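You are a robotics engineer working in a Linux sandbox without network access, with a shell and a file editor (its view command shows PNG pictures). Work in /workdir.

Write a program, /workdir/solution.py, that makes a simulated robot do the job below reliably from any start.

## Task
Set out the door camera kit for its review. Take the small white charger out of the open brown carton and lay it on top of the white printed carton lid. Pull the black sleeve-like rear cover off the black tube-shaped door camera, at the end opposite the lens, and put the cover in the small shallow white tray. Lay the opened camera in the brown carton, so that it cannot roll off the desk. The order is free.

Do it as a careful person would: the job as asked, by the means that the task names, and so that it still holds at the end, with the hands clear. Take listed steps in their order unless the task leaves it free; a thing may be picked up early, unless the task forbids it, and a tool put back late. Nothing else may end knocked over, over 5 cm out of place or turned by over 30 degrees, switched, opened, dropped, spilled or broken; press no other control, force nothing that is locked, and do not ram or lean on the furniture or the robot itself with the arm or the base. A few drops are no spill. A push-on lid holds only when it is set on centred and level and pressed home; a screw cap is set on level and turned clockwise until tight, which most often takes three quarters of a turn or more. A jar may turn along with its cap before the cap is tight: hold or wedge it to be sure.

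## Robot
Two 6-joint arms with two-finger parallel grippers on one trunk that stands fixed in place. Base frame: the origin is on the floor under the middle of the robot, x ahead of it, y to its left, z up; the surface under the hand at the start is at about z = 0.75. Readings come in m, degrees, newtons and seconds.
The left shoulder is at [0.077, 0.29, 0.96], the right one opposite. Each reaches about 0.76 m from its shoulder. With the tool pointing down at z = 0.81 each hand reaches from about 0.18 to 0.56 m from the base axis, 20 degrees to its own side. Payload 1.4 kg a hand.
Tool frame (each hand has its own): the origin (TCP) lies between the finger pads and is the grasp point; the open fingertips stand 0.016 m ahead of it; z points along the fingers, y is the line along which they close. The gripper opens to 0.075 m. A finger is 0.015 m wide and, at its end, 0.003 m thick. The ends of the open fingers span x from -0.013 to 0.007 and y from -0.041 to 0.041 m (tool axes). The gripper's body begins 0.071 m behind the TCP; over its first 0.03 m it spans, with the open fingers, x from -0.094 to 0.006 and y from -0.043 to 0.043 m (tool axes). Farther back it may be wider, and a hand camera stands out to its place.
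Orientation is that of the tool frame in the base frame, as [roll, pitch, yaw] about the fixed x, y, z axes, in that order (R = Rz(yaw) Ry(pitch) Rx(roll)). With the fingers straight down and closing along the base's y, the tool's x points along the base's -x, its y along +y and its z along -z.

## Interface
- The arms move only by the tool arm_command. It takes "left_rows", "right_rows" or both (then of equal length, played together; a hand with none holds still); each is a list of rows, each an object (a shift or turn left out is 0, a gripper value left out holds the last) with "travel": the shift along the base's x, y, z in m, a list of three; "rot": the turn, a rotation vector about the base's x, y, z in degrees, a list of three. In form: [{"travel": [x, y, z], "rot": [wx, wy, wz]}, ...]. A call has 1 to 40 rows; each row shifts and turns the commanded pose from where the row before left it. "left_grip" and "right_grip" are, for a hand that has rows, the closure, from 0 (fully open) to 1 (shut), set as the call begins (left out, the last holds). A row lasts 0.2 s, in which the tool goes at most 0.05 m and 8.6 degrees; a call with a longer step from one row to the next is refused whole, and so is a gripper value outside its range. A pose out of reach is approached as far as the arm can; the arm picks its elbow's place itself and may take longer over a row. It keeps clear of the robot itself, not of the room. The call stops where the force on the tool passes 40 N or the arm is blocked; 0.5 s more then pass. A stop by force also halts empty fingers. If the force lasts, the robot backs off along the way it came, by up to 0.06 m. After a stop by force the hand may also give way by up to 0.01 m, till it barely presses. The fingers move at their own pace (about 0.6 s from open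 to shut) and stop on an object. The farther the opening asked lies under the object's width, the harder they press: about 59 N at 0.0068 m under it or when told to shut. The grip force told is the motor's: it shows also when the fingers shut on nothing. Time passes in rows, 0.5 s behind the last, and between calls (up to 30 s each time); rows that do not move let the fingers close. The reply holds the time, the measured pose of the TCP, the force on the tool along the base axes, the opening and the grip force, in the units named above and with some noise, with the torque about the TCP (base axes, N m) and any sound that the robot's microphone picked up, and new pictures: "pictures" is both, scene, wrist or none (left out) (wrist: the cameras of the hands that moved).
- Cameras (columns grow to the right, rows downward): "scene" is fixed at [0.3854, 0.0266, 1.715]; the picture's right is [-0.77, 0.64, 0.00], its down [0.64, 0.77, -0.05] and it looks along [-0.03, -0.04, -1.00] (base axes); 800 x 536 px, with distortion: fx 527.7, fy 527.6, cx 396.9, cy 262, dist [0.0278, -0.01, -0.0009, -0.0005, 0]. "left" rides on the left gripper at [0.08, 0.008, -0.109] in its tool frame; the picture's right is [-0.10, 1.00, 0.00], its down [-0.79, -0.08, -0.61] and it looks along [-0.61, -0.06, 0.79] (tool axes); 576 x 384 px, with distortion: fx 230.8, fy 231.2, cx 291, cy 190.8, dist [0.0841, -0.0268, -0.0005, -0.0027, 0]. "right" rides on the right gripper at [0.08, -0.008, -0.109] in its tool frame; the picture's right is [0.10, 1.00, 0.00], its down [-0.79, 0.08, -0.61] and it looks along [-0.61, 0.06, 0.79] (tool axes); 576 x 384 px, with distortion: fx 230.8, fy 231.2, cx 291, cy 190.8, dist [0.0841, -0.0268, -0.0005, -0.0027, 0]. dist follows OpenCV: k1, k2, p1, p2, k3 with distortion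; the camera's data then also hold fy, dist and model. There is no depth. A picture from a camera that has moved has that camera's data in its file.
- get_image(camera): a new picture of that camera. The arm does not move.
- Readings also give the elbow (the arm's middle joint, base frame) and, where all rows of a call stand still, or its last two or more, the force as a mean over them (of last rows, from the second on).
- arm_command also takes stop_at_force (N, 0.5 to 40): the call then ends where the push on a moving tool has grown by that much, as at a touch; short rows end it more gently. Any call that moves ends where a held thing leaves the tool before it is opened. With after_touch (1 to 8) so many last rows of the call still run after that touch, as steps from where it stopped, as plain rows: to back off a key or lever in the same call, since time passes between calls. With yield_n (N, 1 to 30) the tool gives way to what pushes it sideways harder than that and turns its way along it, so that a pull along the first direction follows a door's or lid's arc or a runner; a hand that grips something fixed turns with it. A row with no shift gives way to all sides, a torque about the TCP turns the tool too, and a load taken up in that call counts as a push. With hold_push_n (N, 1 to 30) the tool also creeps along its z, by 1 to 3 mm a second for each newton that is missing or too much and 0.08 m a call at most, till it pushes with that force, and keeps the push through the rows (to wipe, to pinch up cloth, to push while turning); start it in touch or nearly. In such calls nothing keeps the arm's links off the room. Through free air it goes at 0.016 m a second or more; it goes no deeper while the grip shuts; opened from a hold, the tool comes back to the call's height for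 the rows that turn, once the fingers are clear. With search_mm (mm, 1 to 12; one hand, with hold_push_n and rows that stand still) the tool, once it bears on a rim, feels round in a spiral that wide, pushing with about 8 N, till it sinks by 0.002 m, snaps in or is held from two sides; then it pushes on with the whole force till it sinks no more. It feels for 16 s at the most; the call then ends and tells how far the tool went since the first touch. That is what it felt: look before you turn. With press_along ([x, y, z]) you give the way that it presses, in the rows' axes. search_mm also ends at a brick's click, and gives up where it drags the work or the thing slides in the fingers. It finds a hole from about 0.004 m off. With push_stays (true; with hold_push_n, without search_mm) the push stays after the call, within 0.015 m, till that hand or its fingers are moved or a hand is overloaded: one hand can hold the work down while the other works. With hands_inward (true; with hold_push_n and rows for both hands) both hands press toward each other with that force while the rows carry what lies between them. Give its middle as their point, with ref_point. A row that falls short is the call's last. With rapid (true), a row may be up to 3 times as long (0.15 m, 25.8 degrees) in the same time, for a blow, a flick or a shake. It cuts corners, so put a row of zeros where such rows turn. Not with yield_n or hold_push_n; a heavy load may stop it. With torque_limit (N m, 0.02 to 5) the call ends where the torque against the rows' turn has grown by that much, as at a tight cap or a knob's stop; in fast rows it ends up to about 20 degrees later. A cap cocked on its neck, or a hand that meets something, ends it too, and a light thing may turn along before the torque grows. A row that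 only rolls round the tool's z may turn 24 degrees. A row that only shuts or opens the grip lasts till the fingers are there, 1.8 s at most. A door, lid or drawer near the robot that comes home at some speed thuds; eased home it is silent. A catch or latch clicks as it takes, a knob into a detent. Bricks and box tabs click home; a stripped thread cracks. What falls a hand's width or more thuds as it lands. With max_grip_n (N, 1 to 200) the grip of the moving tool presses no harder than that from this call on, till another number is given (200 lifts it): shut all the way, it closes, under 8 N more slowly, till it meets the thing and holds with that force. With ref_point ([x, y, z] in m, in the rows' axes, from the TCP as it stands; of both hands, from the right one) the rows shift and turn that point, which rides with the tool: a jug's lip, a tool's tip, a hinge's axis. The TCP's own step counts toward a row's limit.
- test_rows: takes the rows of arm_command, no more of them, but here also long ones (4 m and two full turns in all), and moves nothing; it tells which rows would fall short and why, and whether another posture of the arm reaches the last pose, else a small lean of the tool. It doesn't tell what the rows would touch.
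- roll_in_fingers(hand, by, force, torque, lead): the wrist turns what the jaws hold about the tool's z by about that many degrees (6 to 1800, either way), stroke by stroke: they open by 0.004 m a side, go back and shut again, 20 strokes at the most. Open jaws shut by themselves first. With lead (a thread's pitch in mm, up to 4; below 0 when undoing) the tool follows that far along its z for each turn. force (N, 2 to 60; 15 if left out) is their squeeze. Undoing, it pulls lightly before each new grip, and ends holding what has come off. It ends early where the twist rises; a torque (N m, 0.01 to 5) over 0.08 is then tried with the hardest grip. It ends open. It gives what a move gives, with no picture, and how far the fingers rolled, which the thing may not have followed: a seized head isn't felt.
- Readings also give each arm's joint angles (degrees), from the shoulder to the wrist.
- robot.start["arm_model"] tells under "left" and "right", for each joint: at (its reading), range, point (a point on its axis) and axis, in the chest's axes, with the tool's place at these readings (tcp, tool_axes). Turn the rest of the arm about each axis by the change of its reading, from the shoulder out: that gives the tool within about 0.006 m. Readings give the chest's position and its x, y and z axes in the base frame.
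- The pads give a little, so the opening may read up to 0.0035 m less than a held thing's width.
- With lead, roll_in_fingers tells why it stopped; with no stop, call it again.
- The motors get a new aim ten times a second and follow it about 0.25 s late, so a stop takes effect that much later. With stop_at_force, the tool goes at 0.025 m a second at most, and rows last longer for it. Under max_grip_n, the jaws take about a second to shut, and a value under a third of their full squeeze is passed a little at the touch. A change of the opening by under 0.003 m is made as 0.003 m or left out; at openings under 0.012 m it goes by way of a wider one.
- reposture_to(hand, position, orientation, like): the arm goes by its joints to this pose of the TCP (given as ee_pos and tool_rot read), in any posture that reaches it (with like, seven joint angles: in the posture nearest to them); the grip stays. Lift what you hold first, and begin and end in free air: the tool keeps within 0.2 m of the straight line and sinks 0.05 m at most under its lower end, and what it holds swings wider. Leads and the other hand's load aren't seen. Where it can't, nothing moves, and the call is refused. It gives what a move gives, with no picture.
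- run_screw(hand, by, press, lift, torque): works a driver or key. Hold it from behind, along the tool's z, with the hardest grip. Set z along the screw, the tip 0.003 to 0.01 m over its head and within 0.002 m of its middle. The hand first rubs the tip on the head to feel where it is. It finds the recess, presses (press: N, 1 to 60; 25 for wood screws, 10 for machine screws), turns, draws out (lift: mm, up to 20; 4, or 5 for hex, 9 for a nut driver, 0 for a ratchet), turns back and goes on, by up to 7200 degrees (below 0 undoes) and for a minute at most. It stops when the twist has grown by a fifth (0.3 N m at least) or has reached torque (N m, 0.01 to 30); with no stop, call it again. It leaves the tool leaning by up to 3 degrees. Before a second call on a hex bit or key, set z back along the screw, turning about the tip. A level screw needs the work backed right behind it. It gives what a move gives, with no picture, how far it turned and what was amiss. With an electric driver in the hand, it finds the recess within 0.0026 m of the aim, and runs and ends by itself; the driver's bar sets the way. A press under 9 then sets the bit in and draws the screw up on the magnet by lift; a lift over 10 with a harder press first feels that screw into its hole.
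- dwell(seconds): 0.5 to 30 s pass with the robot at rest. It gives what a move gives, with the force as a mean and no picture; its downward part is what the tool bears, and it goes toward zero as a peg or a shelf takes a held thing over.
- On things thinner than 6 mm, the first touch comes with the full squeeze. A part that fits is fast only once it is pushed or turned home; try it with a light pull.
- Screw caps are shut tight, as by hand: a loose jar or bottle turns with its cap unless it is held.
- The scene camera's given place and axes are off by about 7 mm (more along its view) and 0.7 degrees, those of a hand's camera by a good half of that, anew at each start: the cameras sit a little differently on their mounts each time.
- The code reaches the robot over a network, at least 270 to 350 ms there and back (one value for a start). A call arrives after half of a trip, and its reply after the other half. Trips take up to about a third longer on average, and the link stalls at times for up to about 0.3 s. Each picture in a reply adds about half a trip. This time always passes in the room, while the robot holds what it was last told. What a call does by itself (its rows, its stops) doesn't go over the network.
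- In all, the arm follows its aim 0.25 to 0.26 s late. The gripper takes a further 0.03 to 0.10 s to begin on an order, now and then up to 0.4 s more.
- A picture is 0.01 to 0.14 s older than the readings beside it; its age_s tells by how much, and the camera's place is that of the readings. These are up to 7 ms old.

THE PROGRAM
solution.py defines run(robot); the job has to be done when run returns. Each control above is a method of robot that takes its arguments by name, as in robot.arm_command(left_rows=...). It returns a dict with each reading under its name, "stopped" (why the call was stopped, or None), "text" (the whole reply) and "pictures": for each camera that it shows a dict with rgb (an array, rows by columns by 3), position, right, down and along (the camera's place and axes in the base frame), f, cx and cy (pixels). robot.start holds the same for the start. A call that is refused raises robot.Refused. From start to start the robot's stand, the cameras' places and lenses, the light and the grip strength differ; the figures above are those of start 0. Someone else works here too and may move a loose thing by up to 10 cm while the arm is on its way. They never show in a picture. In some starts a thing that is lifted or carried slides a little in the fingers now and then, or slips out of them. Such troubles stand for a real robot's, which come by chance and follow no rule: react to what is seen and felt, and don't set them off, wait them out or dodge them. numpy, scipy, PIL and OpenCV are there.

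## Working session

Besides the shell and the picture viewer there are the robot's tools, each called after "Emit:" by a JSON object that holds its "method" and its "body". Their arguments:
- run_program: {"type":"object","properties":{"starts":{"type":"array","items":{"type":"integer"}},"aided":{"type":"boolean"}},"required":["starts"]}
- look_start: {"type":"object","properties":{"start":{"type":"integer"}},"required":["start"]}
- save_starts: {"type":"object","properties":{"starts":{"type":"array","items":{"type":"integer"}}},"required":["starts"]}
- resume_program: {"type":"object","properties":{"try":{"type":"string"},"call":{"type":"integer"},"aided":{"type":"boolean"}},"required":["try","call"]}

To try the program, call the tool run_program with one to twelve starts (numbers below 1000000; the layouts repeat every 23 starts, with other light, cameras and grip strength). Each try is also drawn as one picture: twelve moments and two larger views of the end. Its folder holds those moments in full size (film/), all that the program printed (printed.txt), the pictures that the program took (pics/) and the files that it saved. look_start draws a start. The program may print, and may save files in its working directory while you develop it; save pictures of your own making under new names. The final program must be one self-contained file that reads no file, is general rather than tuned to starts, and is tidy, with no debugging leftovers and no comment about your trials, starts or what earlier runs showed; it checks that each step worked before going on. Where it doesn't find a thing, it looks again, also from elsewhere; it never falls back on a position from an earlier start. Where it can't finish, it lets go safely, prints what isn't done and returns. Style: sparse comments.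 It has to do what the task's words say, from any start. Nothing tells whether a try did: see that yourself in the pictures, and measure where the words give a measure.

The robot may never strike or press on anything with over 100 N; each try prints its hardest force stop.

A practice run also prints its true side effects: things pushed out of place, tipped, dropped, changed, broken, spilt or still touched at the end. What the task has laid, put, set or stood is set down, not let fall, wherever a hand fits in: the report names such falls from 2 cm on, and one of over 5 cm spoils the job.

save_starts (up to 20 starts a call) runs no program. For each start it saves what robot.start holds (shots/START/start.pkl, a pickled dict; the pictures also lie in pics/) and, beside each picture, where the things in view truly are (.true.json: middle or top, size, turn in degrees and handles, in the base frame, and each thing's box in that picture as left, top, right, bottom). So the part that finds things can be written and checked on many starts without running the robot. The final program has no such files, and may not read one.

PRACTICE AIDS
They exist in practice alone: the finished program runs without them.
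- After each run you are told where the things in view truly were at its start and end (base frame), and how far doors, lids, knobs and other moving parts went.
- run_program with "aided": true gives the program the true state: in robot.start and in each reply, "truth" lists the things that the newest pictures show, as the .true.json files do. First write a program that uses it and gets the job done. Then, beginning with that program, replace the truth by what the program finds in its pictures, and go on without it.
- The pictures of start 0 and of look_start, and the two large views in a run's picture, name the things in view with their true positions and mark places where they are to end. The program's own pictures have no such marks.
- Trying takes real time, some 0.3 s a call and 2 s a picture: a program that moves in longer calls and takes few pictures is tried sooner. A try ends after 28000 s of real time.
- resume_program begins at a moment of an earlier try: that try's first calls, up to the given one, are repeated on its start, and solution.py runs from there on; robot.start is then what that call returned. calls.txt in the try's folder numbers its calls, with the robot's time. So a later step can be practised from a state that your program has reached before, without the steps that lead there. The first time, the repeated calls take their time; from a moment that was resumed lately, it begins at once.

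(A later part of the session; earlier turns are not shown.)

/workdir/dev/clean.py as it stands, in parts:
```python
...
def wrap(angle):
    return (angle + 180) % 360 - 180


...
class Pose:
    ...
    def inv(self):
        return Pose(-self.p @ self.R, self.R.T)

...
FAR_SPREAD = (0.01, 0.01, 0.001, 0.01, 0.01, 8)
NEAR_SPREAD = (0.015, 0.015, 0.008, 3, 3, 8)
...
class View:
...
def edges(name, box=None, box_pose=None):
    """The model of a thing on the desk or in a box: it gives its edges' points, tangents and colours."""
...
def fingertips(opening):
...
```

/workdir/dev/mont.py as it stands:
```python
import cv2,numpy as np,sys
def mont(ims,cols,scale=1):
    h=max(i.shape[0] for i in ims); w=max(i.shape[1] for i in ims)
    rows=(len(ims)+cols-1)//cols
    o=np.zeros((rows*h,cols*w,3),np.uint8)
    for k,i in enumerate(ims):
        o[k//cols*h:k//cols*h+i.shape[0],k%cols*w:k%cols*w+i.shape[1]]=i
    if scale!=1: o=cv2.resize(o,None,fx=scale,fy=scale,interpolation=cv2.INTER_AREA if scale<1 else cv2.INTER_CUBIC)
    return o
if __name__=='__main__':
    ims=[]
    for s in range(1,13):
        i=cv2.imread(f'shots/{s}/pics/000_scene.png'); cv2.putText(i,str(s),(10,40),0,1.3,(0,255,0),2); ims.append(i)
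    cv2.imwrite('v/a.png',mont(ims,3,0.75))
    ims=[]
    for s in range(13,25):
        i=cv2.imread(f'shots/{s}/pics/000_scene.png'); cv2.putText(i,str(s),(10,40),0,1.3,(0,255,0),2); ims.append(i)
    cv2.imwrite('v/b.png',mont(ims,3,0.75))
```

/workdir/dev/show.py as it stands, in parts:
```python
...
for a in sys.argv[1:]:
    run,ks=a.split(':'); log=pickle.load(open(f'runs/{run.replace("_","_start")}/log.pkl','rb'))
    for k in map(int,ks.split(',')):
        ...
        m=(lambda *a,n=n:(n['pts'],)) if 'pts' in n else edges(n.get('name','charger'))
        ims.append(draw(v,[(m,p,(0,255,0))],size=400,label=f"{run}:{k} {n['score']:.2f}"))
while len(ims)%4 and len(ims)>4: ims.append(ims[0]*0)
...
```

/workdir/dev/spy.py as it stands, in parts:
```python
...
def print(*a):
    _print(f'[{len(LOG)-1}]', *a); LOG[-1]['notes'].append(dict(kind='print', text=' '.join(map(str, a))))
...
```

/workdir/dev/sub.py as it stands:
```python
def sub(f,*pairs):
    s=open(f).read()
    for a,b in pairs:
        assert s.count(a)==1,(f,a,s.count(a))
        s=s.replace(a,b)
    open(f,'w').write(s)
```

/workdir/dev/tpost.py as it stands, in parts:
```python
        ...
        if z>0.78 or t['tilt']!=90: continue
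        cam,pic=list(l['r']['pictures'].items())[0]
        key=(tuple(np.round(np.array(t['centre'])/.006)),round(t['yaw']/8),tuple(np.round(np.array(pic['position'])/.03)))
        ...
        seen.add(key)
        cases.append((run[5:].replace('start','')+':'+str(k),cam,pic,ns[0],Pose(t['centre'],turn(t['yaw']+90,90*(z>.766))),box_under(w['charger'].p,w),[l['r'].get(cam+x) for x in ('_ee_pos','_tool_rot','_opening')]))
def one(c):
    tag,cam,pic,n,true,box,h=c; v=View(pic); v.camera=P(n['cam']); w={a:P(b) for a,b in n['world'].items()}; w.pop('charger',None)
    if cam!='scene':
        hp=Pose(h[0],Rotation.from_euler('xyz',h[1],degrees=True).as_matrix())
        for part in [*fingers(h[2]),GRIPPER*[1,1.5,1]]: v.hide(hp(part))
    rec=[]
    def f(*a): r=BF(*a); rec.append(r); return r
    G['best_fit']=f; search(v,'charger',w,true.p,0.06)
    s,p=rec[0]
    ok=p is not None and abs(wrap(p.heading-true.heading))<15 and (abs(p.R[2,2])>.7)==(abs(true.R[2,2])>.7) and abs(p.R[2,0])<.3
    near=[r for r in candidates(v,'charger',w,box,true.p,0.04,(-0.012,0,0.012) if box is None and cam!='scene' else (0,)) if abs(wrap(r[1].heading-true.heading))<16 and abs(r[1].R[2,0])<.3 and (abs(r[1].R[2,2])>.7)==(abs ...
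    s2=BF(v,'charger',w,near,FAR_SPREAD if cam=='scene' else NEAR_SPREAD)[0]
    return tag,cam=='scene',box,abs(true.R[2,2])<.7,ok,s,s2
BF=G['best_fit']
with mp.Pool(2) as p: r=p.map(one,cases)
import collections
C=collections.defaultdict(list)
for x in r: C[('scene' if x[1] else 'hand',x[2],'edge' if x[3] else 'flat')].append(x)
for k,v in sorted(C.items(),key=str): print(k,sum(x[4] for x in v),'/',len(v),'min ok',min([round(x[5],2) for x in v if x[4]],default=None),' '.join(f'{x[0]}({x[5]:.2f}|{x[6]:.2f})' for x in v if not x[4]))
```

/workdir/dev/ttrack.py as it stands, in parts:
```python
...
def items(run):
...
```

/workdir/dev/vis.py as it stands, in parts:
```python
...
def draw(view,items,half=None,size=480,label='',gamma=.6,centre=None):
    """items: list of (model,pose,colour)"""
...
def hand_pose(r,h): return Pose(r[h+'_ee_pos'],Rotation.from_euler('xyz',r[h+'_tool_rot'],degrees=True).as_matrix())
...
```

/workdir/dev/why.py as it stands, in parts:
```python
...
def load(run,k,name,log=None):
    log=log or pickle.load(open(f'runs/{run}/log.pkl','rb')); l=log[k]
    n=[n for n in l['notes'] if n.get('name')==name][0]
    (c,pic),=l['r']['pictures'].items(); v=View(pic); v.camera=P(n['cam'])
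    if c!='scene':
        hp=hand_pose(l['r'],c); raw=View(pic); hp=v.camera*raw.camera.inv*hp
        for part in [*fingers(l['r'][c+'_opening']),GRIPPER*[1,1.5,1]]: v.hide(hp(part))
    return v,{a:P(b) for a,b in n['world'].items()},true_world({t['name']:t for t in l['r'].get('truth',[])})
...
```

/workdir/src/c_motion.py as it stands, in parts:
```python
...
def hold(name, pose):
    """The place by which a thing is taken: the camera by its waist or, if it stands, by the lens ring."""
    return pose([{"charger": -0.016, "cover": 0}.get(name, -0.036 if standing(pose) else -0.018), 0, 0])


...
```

```bash
cd /workdir && sed -i 's/^def one(c):/def one(i):\n    c=cases[i]/; s/p.map(one,cases)/p.map(one,range(len(cases)))/' dev/tpost.py && export OMP_NUM_THREADS=1 && time python3 dev/tpost.py '028_*'; cat > dev/clr.py <<'E'
from vis import *
import pickle,sys
from mont import mont
def P(t): return None if t is None else Pose(*t)
ims=[]
for a in sys.argv[1:]:
    run,ks=a.split(':'); log=pickle.load(open(f'runs/{run.replace("_","_start")}/log.pkl','rb'))
    for k in map(int,ks.split(',')):
        w=[n for l in log[:k+1] for n in l['notes'] if 'world' in n][-1]['world']; w={a:P(b) for a,b in w.items()}
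        l=log[k]; n=[n for n in l['notes'] if 'cam' in n][-1]; c=list(l['r']['pictures'])[0]
        v=View(l['r']['pictures'][c]); v.camera=P(n['cam']); hp=hand_pose(l['r'],c)
        ims.append(draw(v,[(edges('carton'),w['carton'],(0,255,0)),(fingertips(l['r'][c+'_opening']),hp,(0,0,255)),(edges('charger'),P(n['pose']),(255,128,0))],size=480,label=f'{run}:{k}',half=170,centre=(288,150)))
        print(run,k,'tips in carton',np.round(w['carton'].inv(hp([[.007,s*l['r'][c+'_opening']/2,.016] for s in (-1,1)]))*1000).tolist(),'hold',np.round(w['carton'].inv(hold('charger',P(n['pose'])))*1000))
cv2.imwrite('v/a.png',mont(ims,3))
E
python3 dev/clr.py 028_60:9,22,24
```

```text
('hand', 'carton', 'edge') 0 / 17 min ok None 028_3:51(0.78|0.75) 028_3:53(0.89|0.86) 028_3:55(0.79|0.76) 028_3:102(0.80|0.74) 028_3:104(0.90|0.86) 028_3:106(0.78|0.76) 028_3:113(0.77|0.73) 028_60:78(0.87|0.03) 028_60:87(0.87|0.00) 028_60:96(0.89|0.00) 028_60:105(0.86|0.00) 028_60:114(0.87|0.00) 028_60:136(0.87|0.00) 028_60:145(0.85|0.00) 028_61:18(0.81|0.00) 028_61:20(0.64|0.00) 028_61:66(0.85|0.00)
('hand', 'carton', 'flat') 10 / 39 min ok 0.84 028_3:35(0.91|0.73) 028_60:46(0.89|0.72) 028_60:62(0.87|0.84) 028_60:199(0.90|0.88) 028_61:131(0.92|0.78) 028_61:133(0.92|0.81) 028_61:135(0.93|0.82) 028_61:148(0.91|0.79) 028_61:150(0.78|0.80) 028_61:152(0.91|0.84) 028_61:165(0.91|0.78) 028_61:167(0.89|0.79) 028_61:169(0.90|0.85) 028_61:182(0.92|0.77) 028_61:184(0.87|0.79) 028_61:186(0.91|0.81) 028_61:209(0.91|0.70) 028_61:211(0.86|0.77) 028_61:213(0.91|0.80) 028_61:226(0.89|0.71) 028_61:228(0.86|0.80) 028_61:230(0.89|0.83) 028_61:243(0.89|0.67) 028_61:245(0.88|0.77) 028_61:247(0.92|0.76) 028_61:256(0.86|0.77) 028_61:258(0.14|0.00) 028_61:262(0.16|0.00) 028_63:48(0.91|0.83)
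('hand', None, 'edge') 0 / 2 min ok None 028_63:18(0.91|0.40) 028_63:34(0.91|0.41)
('hand', None, 'flat') 4 / 6 min ok 0.87 028_61:97(0.95|0.82) 028_63:62(0.94|0.84)
('scene', 'carton', 'edge') 0 / 9 min ok None 028_3:49(0.78|0.74) 028_3:100(0.79|0.76) 028_60:76(0.85|0.47) 028_60:85(0.85|0.14) 028_60:94(0.86|0.48) 028_60:103(0.85|0.16) 028_60:134(0.87|0.00) 028_60:143(0.88|0.00) 028_61:16(0.89|0.00)
('scene', 'carton', 'flat') 10 / 20 min ok 0.82 028_3:33(0.88|0.78) 028_60:44(0.91|0.76) 028_61:109(0.85|0.93) 028_61:129(0.83|0.86) 028_61:146(0.83|0.85) 028_61:180(0.83|0.86) 028_61:207(0.76|0.79) 028_61:224(0.78|0.83) 028_61:241(0.79|0.80) 028_63:46(0.88|0.80)
('scene', None, 'edge') 0 / 2 min ok None 028_63:16(0.90|0.36) 028_63:32(0.92|0.52)
('scene', None, 'flat') 4 / 6 min ok 0.85 028_61:95(0.90|0.85) 028_63:60(0.86|0.83)
028_60 9 tips in carton [[-34.0, 33.0, 51.0], [34.0, 34.0, 51.0]] hold [ 1. 20. 45.]
028_60 22 tips in carton [[-25.0, 37.0, 58.0], [43.0, 32.0, 58.0]] hold [11. 23.  9.]
028_60 24 tips in carton [[-22.0, 37.0, 40.0], [46.0, 32.0, 41.0]] hold [13. 23.  7.]
real	0m30.708s
user	0m58.766s
sys	0m0.373s
```

View /workdir/v/a.png

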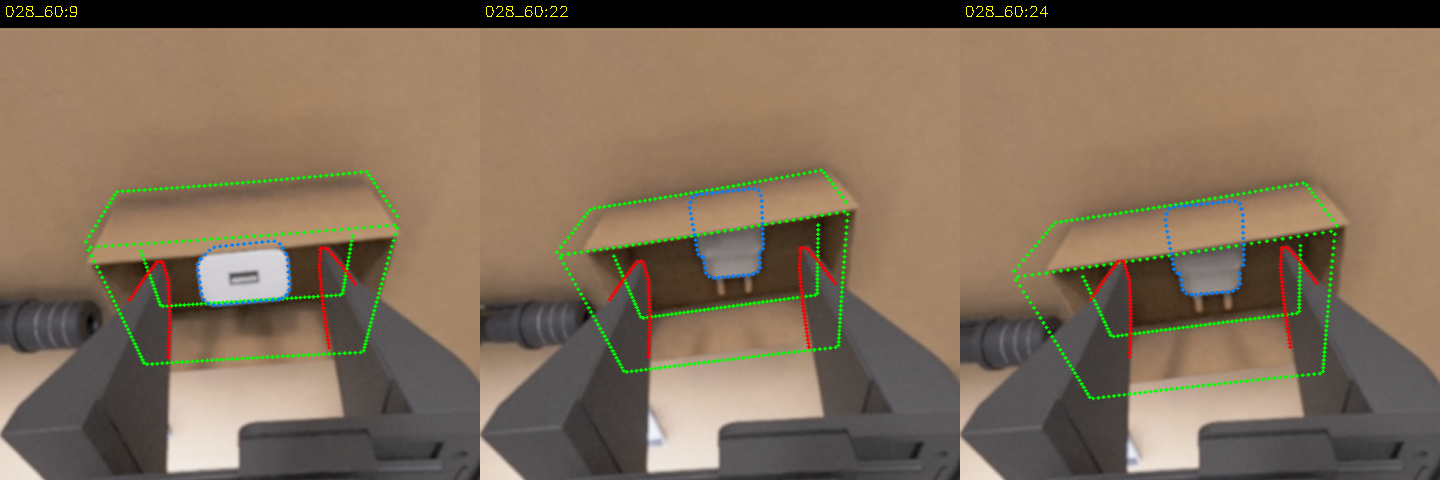

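```bash
cd /workdir && python3 - <<'E'
import sys; sys.path.insert(0,'dev')
from sub import sub
sub('dev/tpost.py',
("ok=p is not None and abs(wrap(p.heading-true.heading))<15 and","ok=p is not None and (abs(true.R[2,2])<.7 or abs(wrap(2*(p.heading-true.heading)))<30) and"),
("if abs(wrap(r[1].heading-true.heading))<16 and abs(r[1].R[2,0])<.3","if (abs(true.R[2,2])<.7 or abs(wrap(2*(r[1].heading-true.heading)))<32) and abs(r[1].R[2,0])<.3"),
("    s2=BF(v,'charger',w,near,FAR_SPREAD if cam=='scene' else NEAR_SPREAD)[0]\n","    s2,p2=BF(v,'charger',w,near,FAR_SPREAD if cam=='scene' else NEAR_SPREAD)\n    if not ok and p2 and p and cam!='scene': cv2.imwrite(f'v/t_{i:03}.png',draw(v,[(edges('charger'),p,(0,0,255)),(edges('charger'),p2,(0,255,0))],size=300,label=f'{tag} {s:.2f} {s2:.2f}'))\n"),
("import collections\n","import collections\nfrom mont import mont\nfs=sorted(glob.glob('v/t_*.png'))\nif fs: cv2.imwrite('v/a.png',mont([cv2.imread(f) for f in fs[:15]],5)); [os.remove(f) for f in fs]\n"))
E
export OMP_NUM_THREADS=1; python3 dev/tpost.py '028_*' '018_*' '019_*'
```

```text
('hand', 'carton', 'edge') 9 / 17 min ok 0.81 028_3:51(0.78|0.75) 028_3:53(0.89|0.86) 028_3:55(0.79|0.76) 028_3:102(0.80|0.74) 028_3:104(0.90|0.86) 028_3:106(0.78|0.76) 028_3:113(0.77|0.75) 028_61:20(0.64|0.96)
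('hand', 'carton', 'flat') 35 / 39 min ok 0.16 028_60:62(0.87|0.84) 028_60:199(0.90|0.88) 028_61:150(0.78|0.95) 028_61:258(0.14|0.00)
('hand', None, 'edge') 3 / 3 min ok 0.9 
('hand', None, 'flat') 6 / 6 min ok 0.87 
('scene', 'carton', 'edge') 7 / 9 min ok 0.85 028_3:49(0.78|0.74) 028_3:100(0.79|0.76)
('scene', 'carton', 'flat') 14 / 20 min ok 0.82 028_61:129(0.83|0.91) 028_61:146(0.83|0.90) 028_61:180(0.83|0.92) 028_61:207(0.76|0.87) 028_61:224(0.78|0.84) 028_61:241(0.79|0.84)
('scene', None, 'edge') 3 / 3 min ok 0.77 
('scene', None, 'flat') 6 / 6 min ok 0.85 
```

View /workdir/v/a.png

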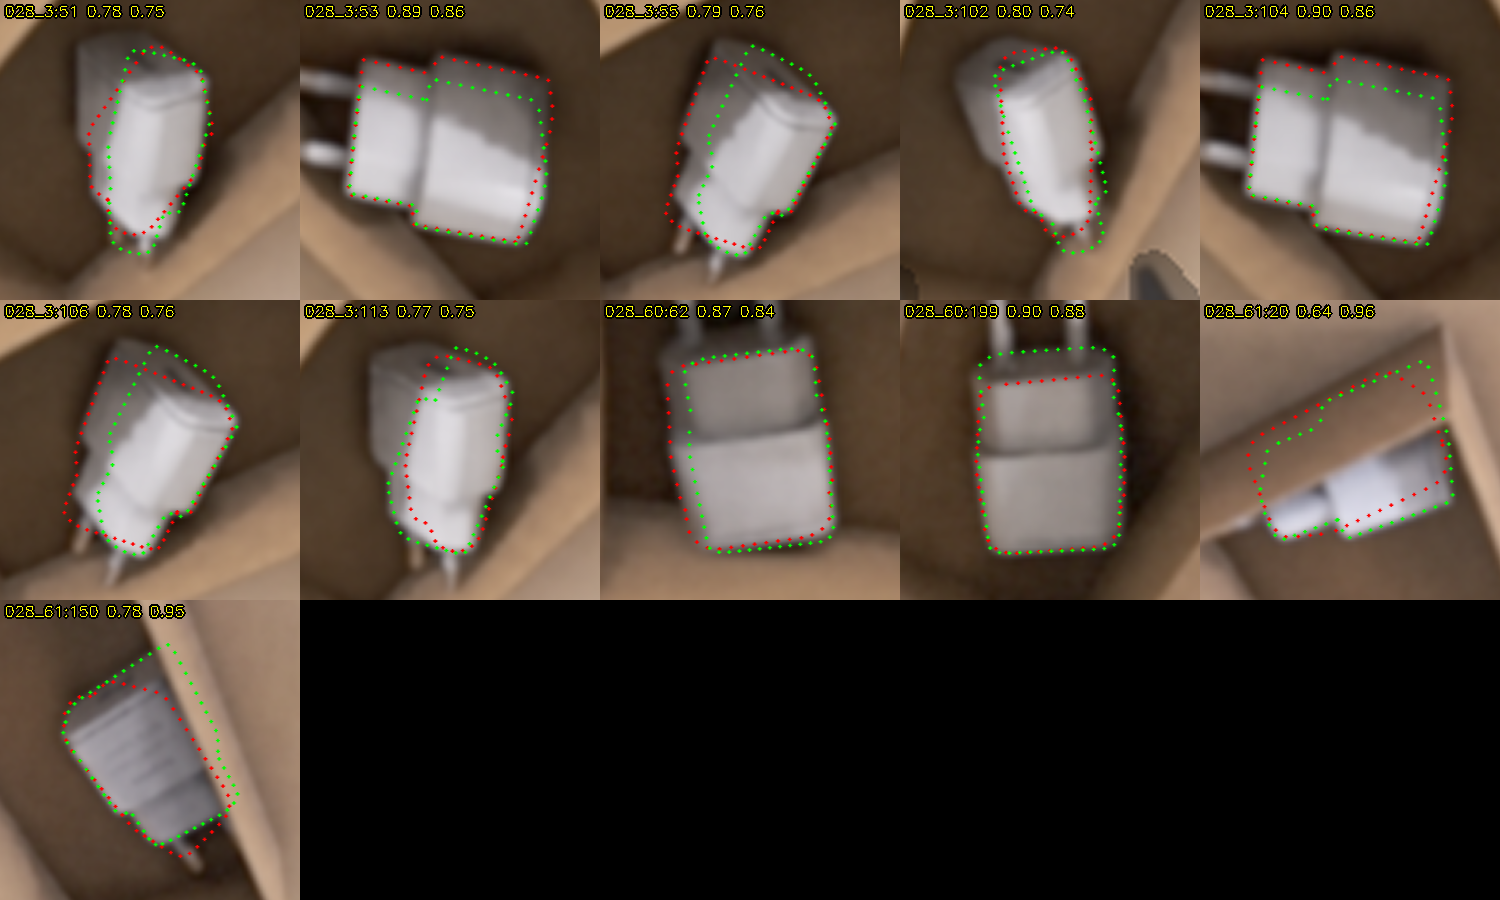

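```bash
cd /workdir && ls && wc -l src/* && cat build.sh && cat src/a_head.py
```

```text
build.sh
dev
drop.sh
inj.sh
pics
runs
shots
solution.py
src
start0
v
  157 src/a_head.py
  399 src/b_vision.py
  410 src/c_motion.py
  290 src/d_job.py
 1256 total
#!/bin/bash
cd /workdir
cat src/a_head.py src/b_vision.py src/c_motion.py src/d_job.py > dev/clean.py
if [ "$1" = final ]; then cp dev/clean.py solution.py; else cat dev/clean.py dev/spy.py > solution.py; fi
python3 -m py_compile solution.py && wc -l solution.py; rm -rf __pycache__
"""Sets out the door camera kit: charger on the lid, rear cover in the tray, camera in the carton."""
import contextlib
import itertools
import math

import cv2
import numpy as np
from scipy.spatial.transform import Rotation

DESK = 0.75
UP = np.array([0.0, 0.0, 1.0])
HANDS = ("left", "right")
SIDE = {"left": 1, "right": -1}
OTHER = {"left": "right", "right": "left"}


class Retry(Exception):
    """A step did not work; the desk has to be looked over again."""


# ---------------------------------------------------------------- geometry

def turn(heading=0.0, roll=0.0, dip=0.0):
    """Frame whose x points along a heading and dips below level; roll is about the heading."""
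    h, r, d = math.radians(heading), math.radians(roll), math.radians(dip)
    ch, sh, cr, sr, cd, sd = math.cos(h), math.sin(h), math.cos(r), math.sin(r), math.cos(d), math.sin(d)
    return (np.array([[ch, -sh * cr, sh * sr], [sh, ch * cr, -ch * sr], [0, sr, cr]])
            @ np.array([[cd, 0, sd], [0, 1, 0], [-sd, 0, cd]]))


def tool(heading, tilt=0.0, roll=0.0):
    """Fingers down, then tilted toward a heading and rolled about it; they close across it."""
    return turn(heading, roll, -tilt) * [-1, 1, -1]


def spin(vector):
    return Rotation.from_rotvec(vector).as_matrix()


def angle_between(a, b):
    return Rotation.from_matrix(a @ b.T).as_rotvec(degrees=True)


def heading_of(v):
    return math.degrees(math.atan2(v[1], v[0]))


def facing(pose):
    """The heading of a pose of the tool."""
    return heading_of(pose.R[:, 1]) - 90


def wrap(angle):
    return (angle + 180) % 360 - 180


def norm(v):
    return float(np.linalg.norm(v))


class Pose:
    def __init__(self, p, R=np.eye(3)):
        self.p, self.R = np.array(p, float), R

    def __call__(self, points):
        return np.asarray(points) @ self.R.T + self.p

    def __mul__(self, other):
        return Pose(self(other.p), self.R @ other.R)

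    def __add__(self, shift):
        return Pose(self.p + shift, self.R)

    def __sub__(self, shift):
        return Pose(self.p - shift, self.R)

    @property
    def inv(self):
        return Pose(-self.p @ self.R, self.R.T)

    @property
    def heading(self):
        return heading_of(self.R[:, 0])


# ---------------------------------------------------------------- the kit

def block(x0, x1, width, z0, z1):
    return np.array(list(itertools.product((x0, x1), (-width / 2, width / 2), (z0, z1))))


def lathe(*profile):
    a = np.linspace(0, 2 * np.pi, 24, endpoint=False)
    return np.vstack([np.c_[np.full(24, x), r * np.cos(a), r * np.sin(a)] for x, r in profile])


def rounded(x, width, thickness, radius):
    a = np.radians(np.add.outer([0, 90, 180, 270], [1, 30, 60, 89]).ravel())
    y = np.sign(np.cos(a)) * (width / 2 - radius) + radius * np.cos(a)
    z = np.sign(np.sin(a)) * (thickness / 2 - radius) + radius * np.sin(a)
    return np.c_[np.full(16, x), y, z]


# Boxes have their origin in the middle of the foot. The camera's x runs from the lens to the
# rear, the cover's from the open end to the shut one, the charger's from the socket to the pins.
BOXES = {"carton": (0.130, 0.085, 0.050), "lid": (0.136, 0.091, 0.022), "tray": (0.085, 0.060, 0.010)}
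FRONT = [lathe((-0.049, 0.006), (-0.0455, 0.015), (-0.0415, 0.015)), lathe((-0.0415, 0.010), (-0.029, 0.010)),
         lathe((-0.029, 0.0115), (0.001, 0.0118)), lathe((0.001, 0.0175), (0.006, 0.0175))]
LENS = lathe((-0.0462, 0.0122))
ANTENNA_TIP = (-0.063, 0, 0)
SHAPES = {
    **{name: [block(-x / 2, x / 2, y, 0, z)] for name, (x, y, z) in BOXES.items()},
    "camera": FRONT + [lathe((0.006, 0.0155), (0.042, 0.0155))],
    "opened camera": FRONT + [lathe((0.006, 0.012), (0.0295, 0.012))],
    "cover": [lathe((-0.018, 0.0155), (0.018, 0.0155))],
    "charger": [np.vstack([rounded(x, 0.038, 0.022, 0.005) for x in (-0.032, -0.004)]),
                np.vstack([rounded(x, 0.034, 0.014, 0.0065) for x in (-0.004, 0.0135)])],
}
POINTS = {name: np.vstack(parts) for name, parts in SHAPES.items()}
POINTS["charger"] = np.vstack([POINTS["charger"], block(0.0135, 0.032, 0.022, -0.002, 0.002)])
for _name in ("camera", "opened camera"):
    POINTS[_name] = np.vstack([POINTS[_name], ANTENNA_TIP])
COVER_AT = 0.024
LEAN = 59
GOALS = {"charger": "lid", "cover": "tray", "opened camera": "carton"}
FLOORS = {"lid": 0.022, "tray": 0.0015, "carton": 0.002}

# Sections of a finger in the tool frame: z, its least and greatest x, its thickness.
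FINGER = [(0.016, -0.003, 0.007, 0.0025), (0.004, -0.015, 0.007, 0.005), (-0.012, -0.025, 0.007, 0.0075),
          (-0.035, -0.044, 0.007, 0.016), (-0.06, -0.09, 0.007, 0.024)]


def fingers(opening, sections=None):
    return [np.array([(x, side * (opening / 2 + y), z) for z, *xs, thick in FINGER[:sections] for x in xs for y in (0, thick)])
            for side in (-1, 1)]


def resting(name, xy, R, floor=DESK):
    """The pose in which a thing, turned by R, touches a level floor."""
    return Pose([xy[0], xy[1], floor - (POINTS[name] @ R[2]).min()], R)


def standing(pose):
    return abs(pose.R[2, 0]) > 0.7


def within(point, name, pose, margin=0.0):
    x, y, _ = pose.inv(point)
    return abs(x) < BOXES[name][0] / 2 - margin and abs(y) < BOXES[name][1] / 2 - margin


def box_under(point, world):
    return next((box for box in BOXES if box in world and within(point, box, world[box], -0.004)), None)


def floor_of(box, world):
    return DESK if box is None else world[box].p[2] + FLOORS[box]
```

```bash
cd /workdir && cat src/d_job.py
```

```text
# ---------------------------------------------------------------- the job

MIDDLE = np.array([0.5, 0.0, DESK])
LOOKOUTS = [np.array([x, y, DESK]) for x, y in ((0.45, 0), (0.55, 0.2), (0.6, -0.15), (0.33, -0.18), (0.35, 0.18), (0.45, -0.35))]
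PULLING_POSE = Pose([0.46, -0.06, 0.85], turn(-100, 18, -14))
NEEDS = {"charger": ("lid",), "camera": ("carton", "tray"), "opened camera": ("carton",), "cover": ("tray",)}


class Job:
    def __init__(self, robot):
        self.world = {}
        self.arms = Arms(robot, self.world)
        self.things = ["charger", "camera"]
        self.tries = dict.fromkeys(NEEDS, 0)
        self.ruled_out = {name: [] for name in SHAPES}
        self.seen_in = {}
        self.bare_lid = None

    def undone(self):
        return [name for name in self.things
                if name not in self.world or box_under(self.world[name].p, self.world) != GOALS.get(name, "")]

    # ---- looking

    def note(self, name, pose):
        """Takes down a new place; what lies in a box has gone along with it."""
        if name in BOXES and name in self.world:
            old = self.world[name]
            if name != "lid" and abs(wrap(pose.heading - old.heading)) > 90:
                pose = Pose(pose.p, turn(180) @ pose.R)
            for thing in self.things:
                if thing in self.world and within(self.world[thing].p, name, old):
                    self.world[thing] = pose * old.inv * self.world[thing]
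        self.world[name] = pose

    def find(self, view, name, centre, radius):
        """Looks where a thing was last, then farther round a centre."""
        world, pose = self.world, None
        taken = [] if name in BOXES else [world[other].p for other in self.things if other != name and other in world]
        if name in world:
            pose = search(view, name, world, world[name].p, NEARBY, self.ruled_out[name] + taken)
        if not pose and name == "charger" and self.bare_lid and self.seen_in.get("lid") is view:
            pose = lying_on_lid(view, world["lid"], self.bare_lid)
        pose = pose or search(view, name, world, centre, radius, self.ruled_out[name] + taken)
        self.seen_in[name] = pose and view
        return pose

    def inspect(self, hand, name, centre, heading=None):
        """Looks for a thing from above with a hand's camera, again if it has moved; tells whether it is found."""
        self.arms.stand_by(OTHER[hand])
        for _ in range(3):
            self.arms.travel(hand, viewpoint(hand, centre, bearing(hand, centre) if heading is None else heading))
            view, wrist = self.arms.view(hand), Pose(self.arms.pose(hand).p)
            boxes = [box for box in BOXES if box != name and box in self.world
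                     and gaps(centre[None], obstacles({box: self.world[box]})) < 0.06]
            for each in [*boxes, name]:
                pose = self.find(view, each, centre, 0.15)
                if pose and each in BOXES:
                    # Boxes stand level, so their seeming lean is that of the soft wrist.
                    level = wrist * Pose([0, 0, 0], turn(pose.heading) @ pose.R.T) * wrist.inv
                    view.camera, pose = level * view.camera, level * pose
                if pose:
                    self.note(each, pose)
            if not pose or norm((pose.p - centre)[:2]) < 0.04:
                return bool(pose)
            centre = pose.p
        return False

    def confirm(self, hand, name, heading=None):
        place = self.world[name].p
        if not self.inspect(hand, name, place, heading):
            self.ruled_out[name].append(place)
            del self.world[name]
            raise Retry(f"the {name} is not where it was thought to be")

    def survey(self, names):
        """Finds things with the scene camera, and those that it misses with the hands' cameras."""
        self.arms.stand_by()
        view = self.arms.view("scene")
        for name in names:
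            centre, radius = (self.world[name].p, 0.15) if name in BOXES and name in self.world else (MIDDLE, 0.45)
            pose = self.find(view, name, centre, radius)
            if pose:
                self.note(name, pose)
            elif not self.hunt(name):
                print(f"The {name} is nowhere to be seen.")
                self.world.pop(name, None)
                self.ruled_out[name].clear()
            if pose and name == "lid" and not self.bare_lid:
                self.bare_lid = lid_top(view, pose)

    def hunt(self, name):
        hands = [hand for hand in HANDS if hand not in self.arms.held] or HANDS
        spots = [self.world[name].p, *LOOKOUTS] if name in self.world else LOOKOUTS
        return any(self.inspect(min(hands, key=lambda hand: norm(spot - shoulder(hand))), name, spot) for spot in spots)

    def follow(self, hand, name, grasp, radius):
        """Looks at the thing about to be taken, and moves the grasp along with it."""
        old, box = self.world[name], box_under(self.world[name].p, self.world)
        new = track(self.arms.view(hand), name, edges(name, box, self.world.get(box)), old, radius)
        if not new or not alike(new, old, 0.05, 12):
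            raise Retry(f"the {name} does not lie under the hand as expected")
        self.world[name] = new
        return Pose(hold(name, new), turn(angle_between(new.R, old.R)[2])) * (grasp - hold(name, old))

    # ---- handling

    def plan_grasp(self, name):
        """Looks at a thing from several sides until two looks agree; returns the hand, its pose and its opening."""
        for swing in (0, 40, -40):
            choices = {hand: choose_grasp(hand, name, self.world) for hand in HANDS}
            known = self.world[name]
            hand = min(HANDS, key=lambda hand: (choices[hand][0], norm(known.p - shoulder(hand))))
            _, choice = choices[hand]
            self.confirm(hand, name, facing(choice[0]) if choice and not swing else bearing(hand, known.p) + swing)
            _, choice = choose_grasp(hand, name, self.world)
            if choice and (swing < 0 or alike(known, self.world[name], 0.04, 20)):
                return hand, *choice
        self.draw_clear(hand, name)
        raise Retry(f"the fingers had no room round the {name}")

    def draw_clear(self, hand, name):
        """Drags a thing away from what hems it in, with the fingertips on top of it."""
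        arms, (touch, shift) = self.arms, choose_drag(hand, name, self.world)
        if touch:
            arms.travel(hand, touch + 0.06 * UP, 0.06)
            arms.settle(hand, touch + 0.06 * UP)
            touch = self.follow(hand, name, touch, 0.035)
            arms.jaws(hand, 0)
            arms.settle(hand, touch + 0.06 * UP)
            if arms.settle(hand, touch + 0.022 * UP, tries=2) < 0.008:
                arms.shift(hand, -0.022 * UP, 0.006)
                arms.shift(hand, shift, 0.004)

    def pick(self, name):
        arms = self.arms
        hand, grasp, opening = self.plan_grasp(name)
        arms.travel(hand, grasp + 0.055 * UP, opening)
        for height, radius in ((0.055, 0.035), (0.022, 0.012)):
            arms.settle(hand, grasp + height * UP)
            grasp = self.follow(hand, name, grasp, radius)
        if not arms.sink(hand, grasp):
            arms.play({hand: arms.line(arms.aim[hand], grasp + 0.022 * UP)})
            arms.jaws(hand, Load(name, self.world[name], grasp).width + 0.007)
            if not arms.sink(hand, grasp):
                raise Retry(f"the fingers did not get round the {name}")
        arms.grip(hand, Load(name, self.world[name], Pose(arms.pose(hand).p, grasp.R)))
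        del self.world[name]

    def take_cover(self):
        """Holds the camera out and grips its cover from behind; returns the cover's pose."""
        arms, camera = self.arms, self.arms.held["left"]
        arms.travel("left", PULLING_POSE * camera.grip.inv)
        arms.settle("left", PULLING_POSE * camera.grip.inv)
        cover = arms.pose("left") * camera.grip * Pose([COVER_AT, 0, 0])
        grip, back = Pose([0.009, 0, -0.002], tool(180, 98 - camera.tilt)), cover.R[:, 0]
        arms.travel("right", cover * grip + 0.055 * back, 0.064)
        try:
            for gap, radius in ((0.055, 0.064), (0.025, 0.02)):
                arms.settle("right", cover * grip + gap * back)
                seen = track(arms.view("right"), "camera", rear_end, cover, radius)
                if not seen:
                    raise Retry("the cover is not in sight")
                cover = cover + seen([0.018, 0, 0]) - cover([0.018, 0, 0])
            arms.settle("right", cover * grip + 0.01 * back)
            arms.settle("right", cover * grip, tries=2)
            arms.grip("right", Load("cover", cover, arms.pose("right")))
        except Retry:
            arms.shift("right", 0.06 * back)
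            raise
        return cover

    def pull_cover(self):
        arms, held, camera = self.arms, self.arms.held, self.arms.held["left"]
        cover = self.take_cover()
        back, before = cover.R[:, 0], arms.pose("right").p - arms.pose("left").p
        try:
            arms.shift("right", 0.085 * back, 0.005)
        except Retry as trouble:
            print(f"While pulling, {trouble}.")
        drawn = (arms.pose("right").p - arms.pose("left").p - before) @ back
        if "pop" in arms.reading.get("heard", "") or len(held) == 2 and drawn > 0.03:
            camera.name, camera.tries = "opened camera", 0
            self.things[1:] = ["opened camera", "cover"]
            return
        if list(held) == ["right"]:
            held["right"].name, held["right"].grip = "camera", held["right"].grip * Pose([-COVER_AT, 0, 0])
        else:
            held.pop("right", None)
            arms.jaws("right", 0.064)
            arms.shift("right", 0.06 * back)
        raise Retry("the cover did not come off")

    def hover(self, hand, pose):
        self.arms.stand_by(OTHER[hand])
        self.arms.travel(hand, pose + 0.055 * UP)
        self.arms.settle(hand, pose + 0.055 * UP)

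    def line_up(self, hand, box):
        """Brings a load over its box; returns the tool's pose for laying it, or None if this hand cannot."""
        load = self.arms.held[hand]
        _, pose = set_down_in_goal(hand, load, self.world)
        for _ in range(2):
            self.confirm(hand, box, pose and facing(pose))
            _, pose = set_down_in_goal(hand, load, self.world)
            if not pose:
                break
            self.hover(hand, pose)
            seen = track(self.arms.view(hand), box, edges(box), self.world[box], 0.03)
            if seen:
                return pose + seen.p - self.world[box].p
        return pose

    def lay(self, hand, pose):
        """Lowers a load until it bears, and lets go."""
        arms, load = self.arms, self.arms.held[hand]
        for height in (0.055, 0.025, 0.01, -0.003, -0.009, -0.015):
            arms.settle(hand, pose + height * UP)
            above = arms.pose(hand).p[2] - pose.p[2]
            if height < 0 and above > height + 0.003:
                break
        if above > 0.018 + 0.002 * min(load.tries, 7):
            raise Retry(f"the {load.name} did not come down")
        arms.release(hand)
        thing = pose * load.grip
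        self.world[load.name] = resting(load.name, thing.p, turn(thing.heading), pose(load.points)[:, 2].min())

    def put_down(self, hand, box):
        """Lays a load in a box, or on the desk where this hand cannot, and sees that it lies there."""
        load, pose = self.arms.held[hand], None
        if box and (box not in self.world or load.tries > 3):
            self.survey([box])
        if box in self.world:
            pose = self.line_up(hand, box)
        if not pose:
            pose = set_down_on_desk(hand, load, self.world)
            if not pose:
                raise Retry(f"there is no room for the {load.name}")
            self.tries[load.name] += 2
            self.hover(hand, pose)
        self.lay(hand, pose)
        if not self.inspect(hand, load.name, self.world[load.name].p, facing(pose)):
            raise Retry(f"the {load.name} is not seen where it was laid")

    def step(self):
        """Does what the desk calls for next; tells whether there was anything to do."""
        if self.arms.held:
            hand = min(self.arms.held)
            load = self.arms.held[hand]
            load.tries += 1
            if can_pull(hand, load):
                self.pull_cover()
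            else:
                self.put_down(hand, GOALS.get(load.name) if load.tries < 7 else None)
            return True
        self.survey([*BOXES, *self.things])
        names = [name for name in self.undone() if self.tries[name] < 12]
        if not names:
            return False
        name = min(names, key=lambda name: self.tries[name] // 3)
        missing = [each for each in (name, *NEEDS[name]) if each not in self.world]
        self.tries[name] += 3 if missing else 1
        if missing:
            raise Retry(f"the {missing[0]} was not found")
        self.pick(name)
        return True

    def finish(self):
        """Sets down whatever is still held, clears the hands and tells what is not done."""
        for hand in HANDS * 3:
            if hand in self.arms.held:
                with contextlib.suppress(Retry):
                    self.put_down(hand, None)
        with contextlib.suppress(Retry):
            self.arms.stand_by()
        for name in self.undone():
            print("Not done:", f"the {name} is not in or on the {GOALS[name]}." if name in GOALS else "the camera is not opened.")


def run(robot):
    job = Job(robot)
    for _ in range(60):
        try:
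            if not job.step():
                break
        except Retry as trouble:
            print(f"Looking again: {trouble}.")
    job.finish()
```

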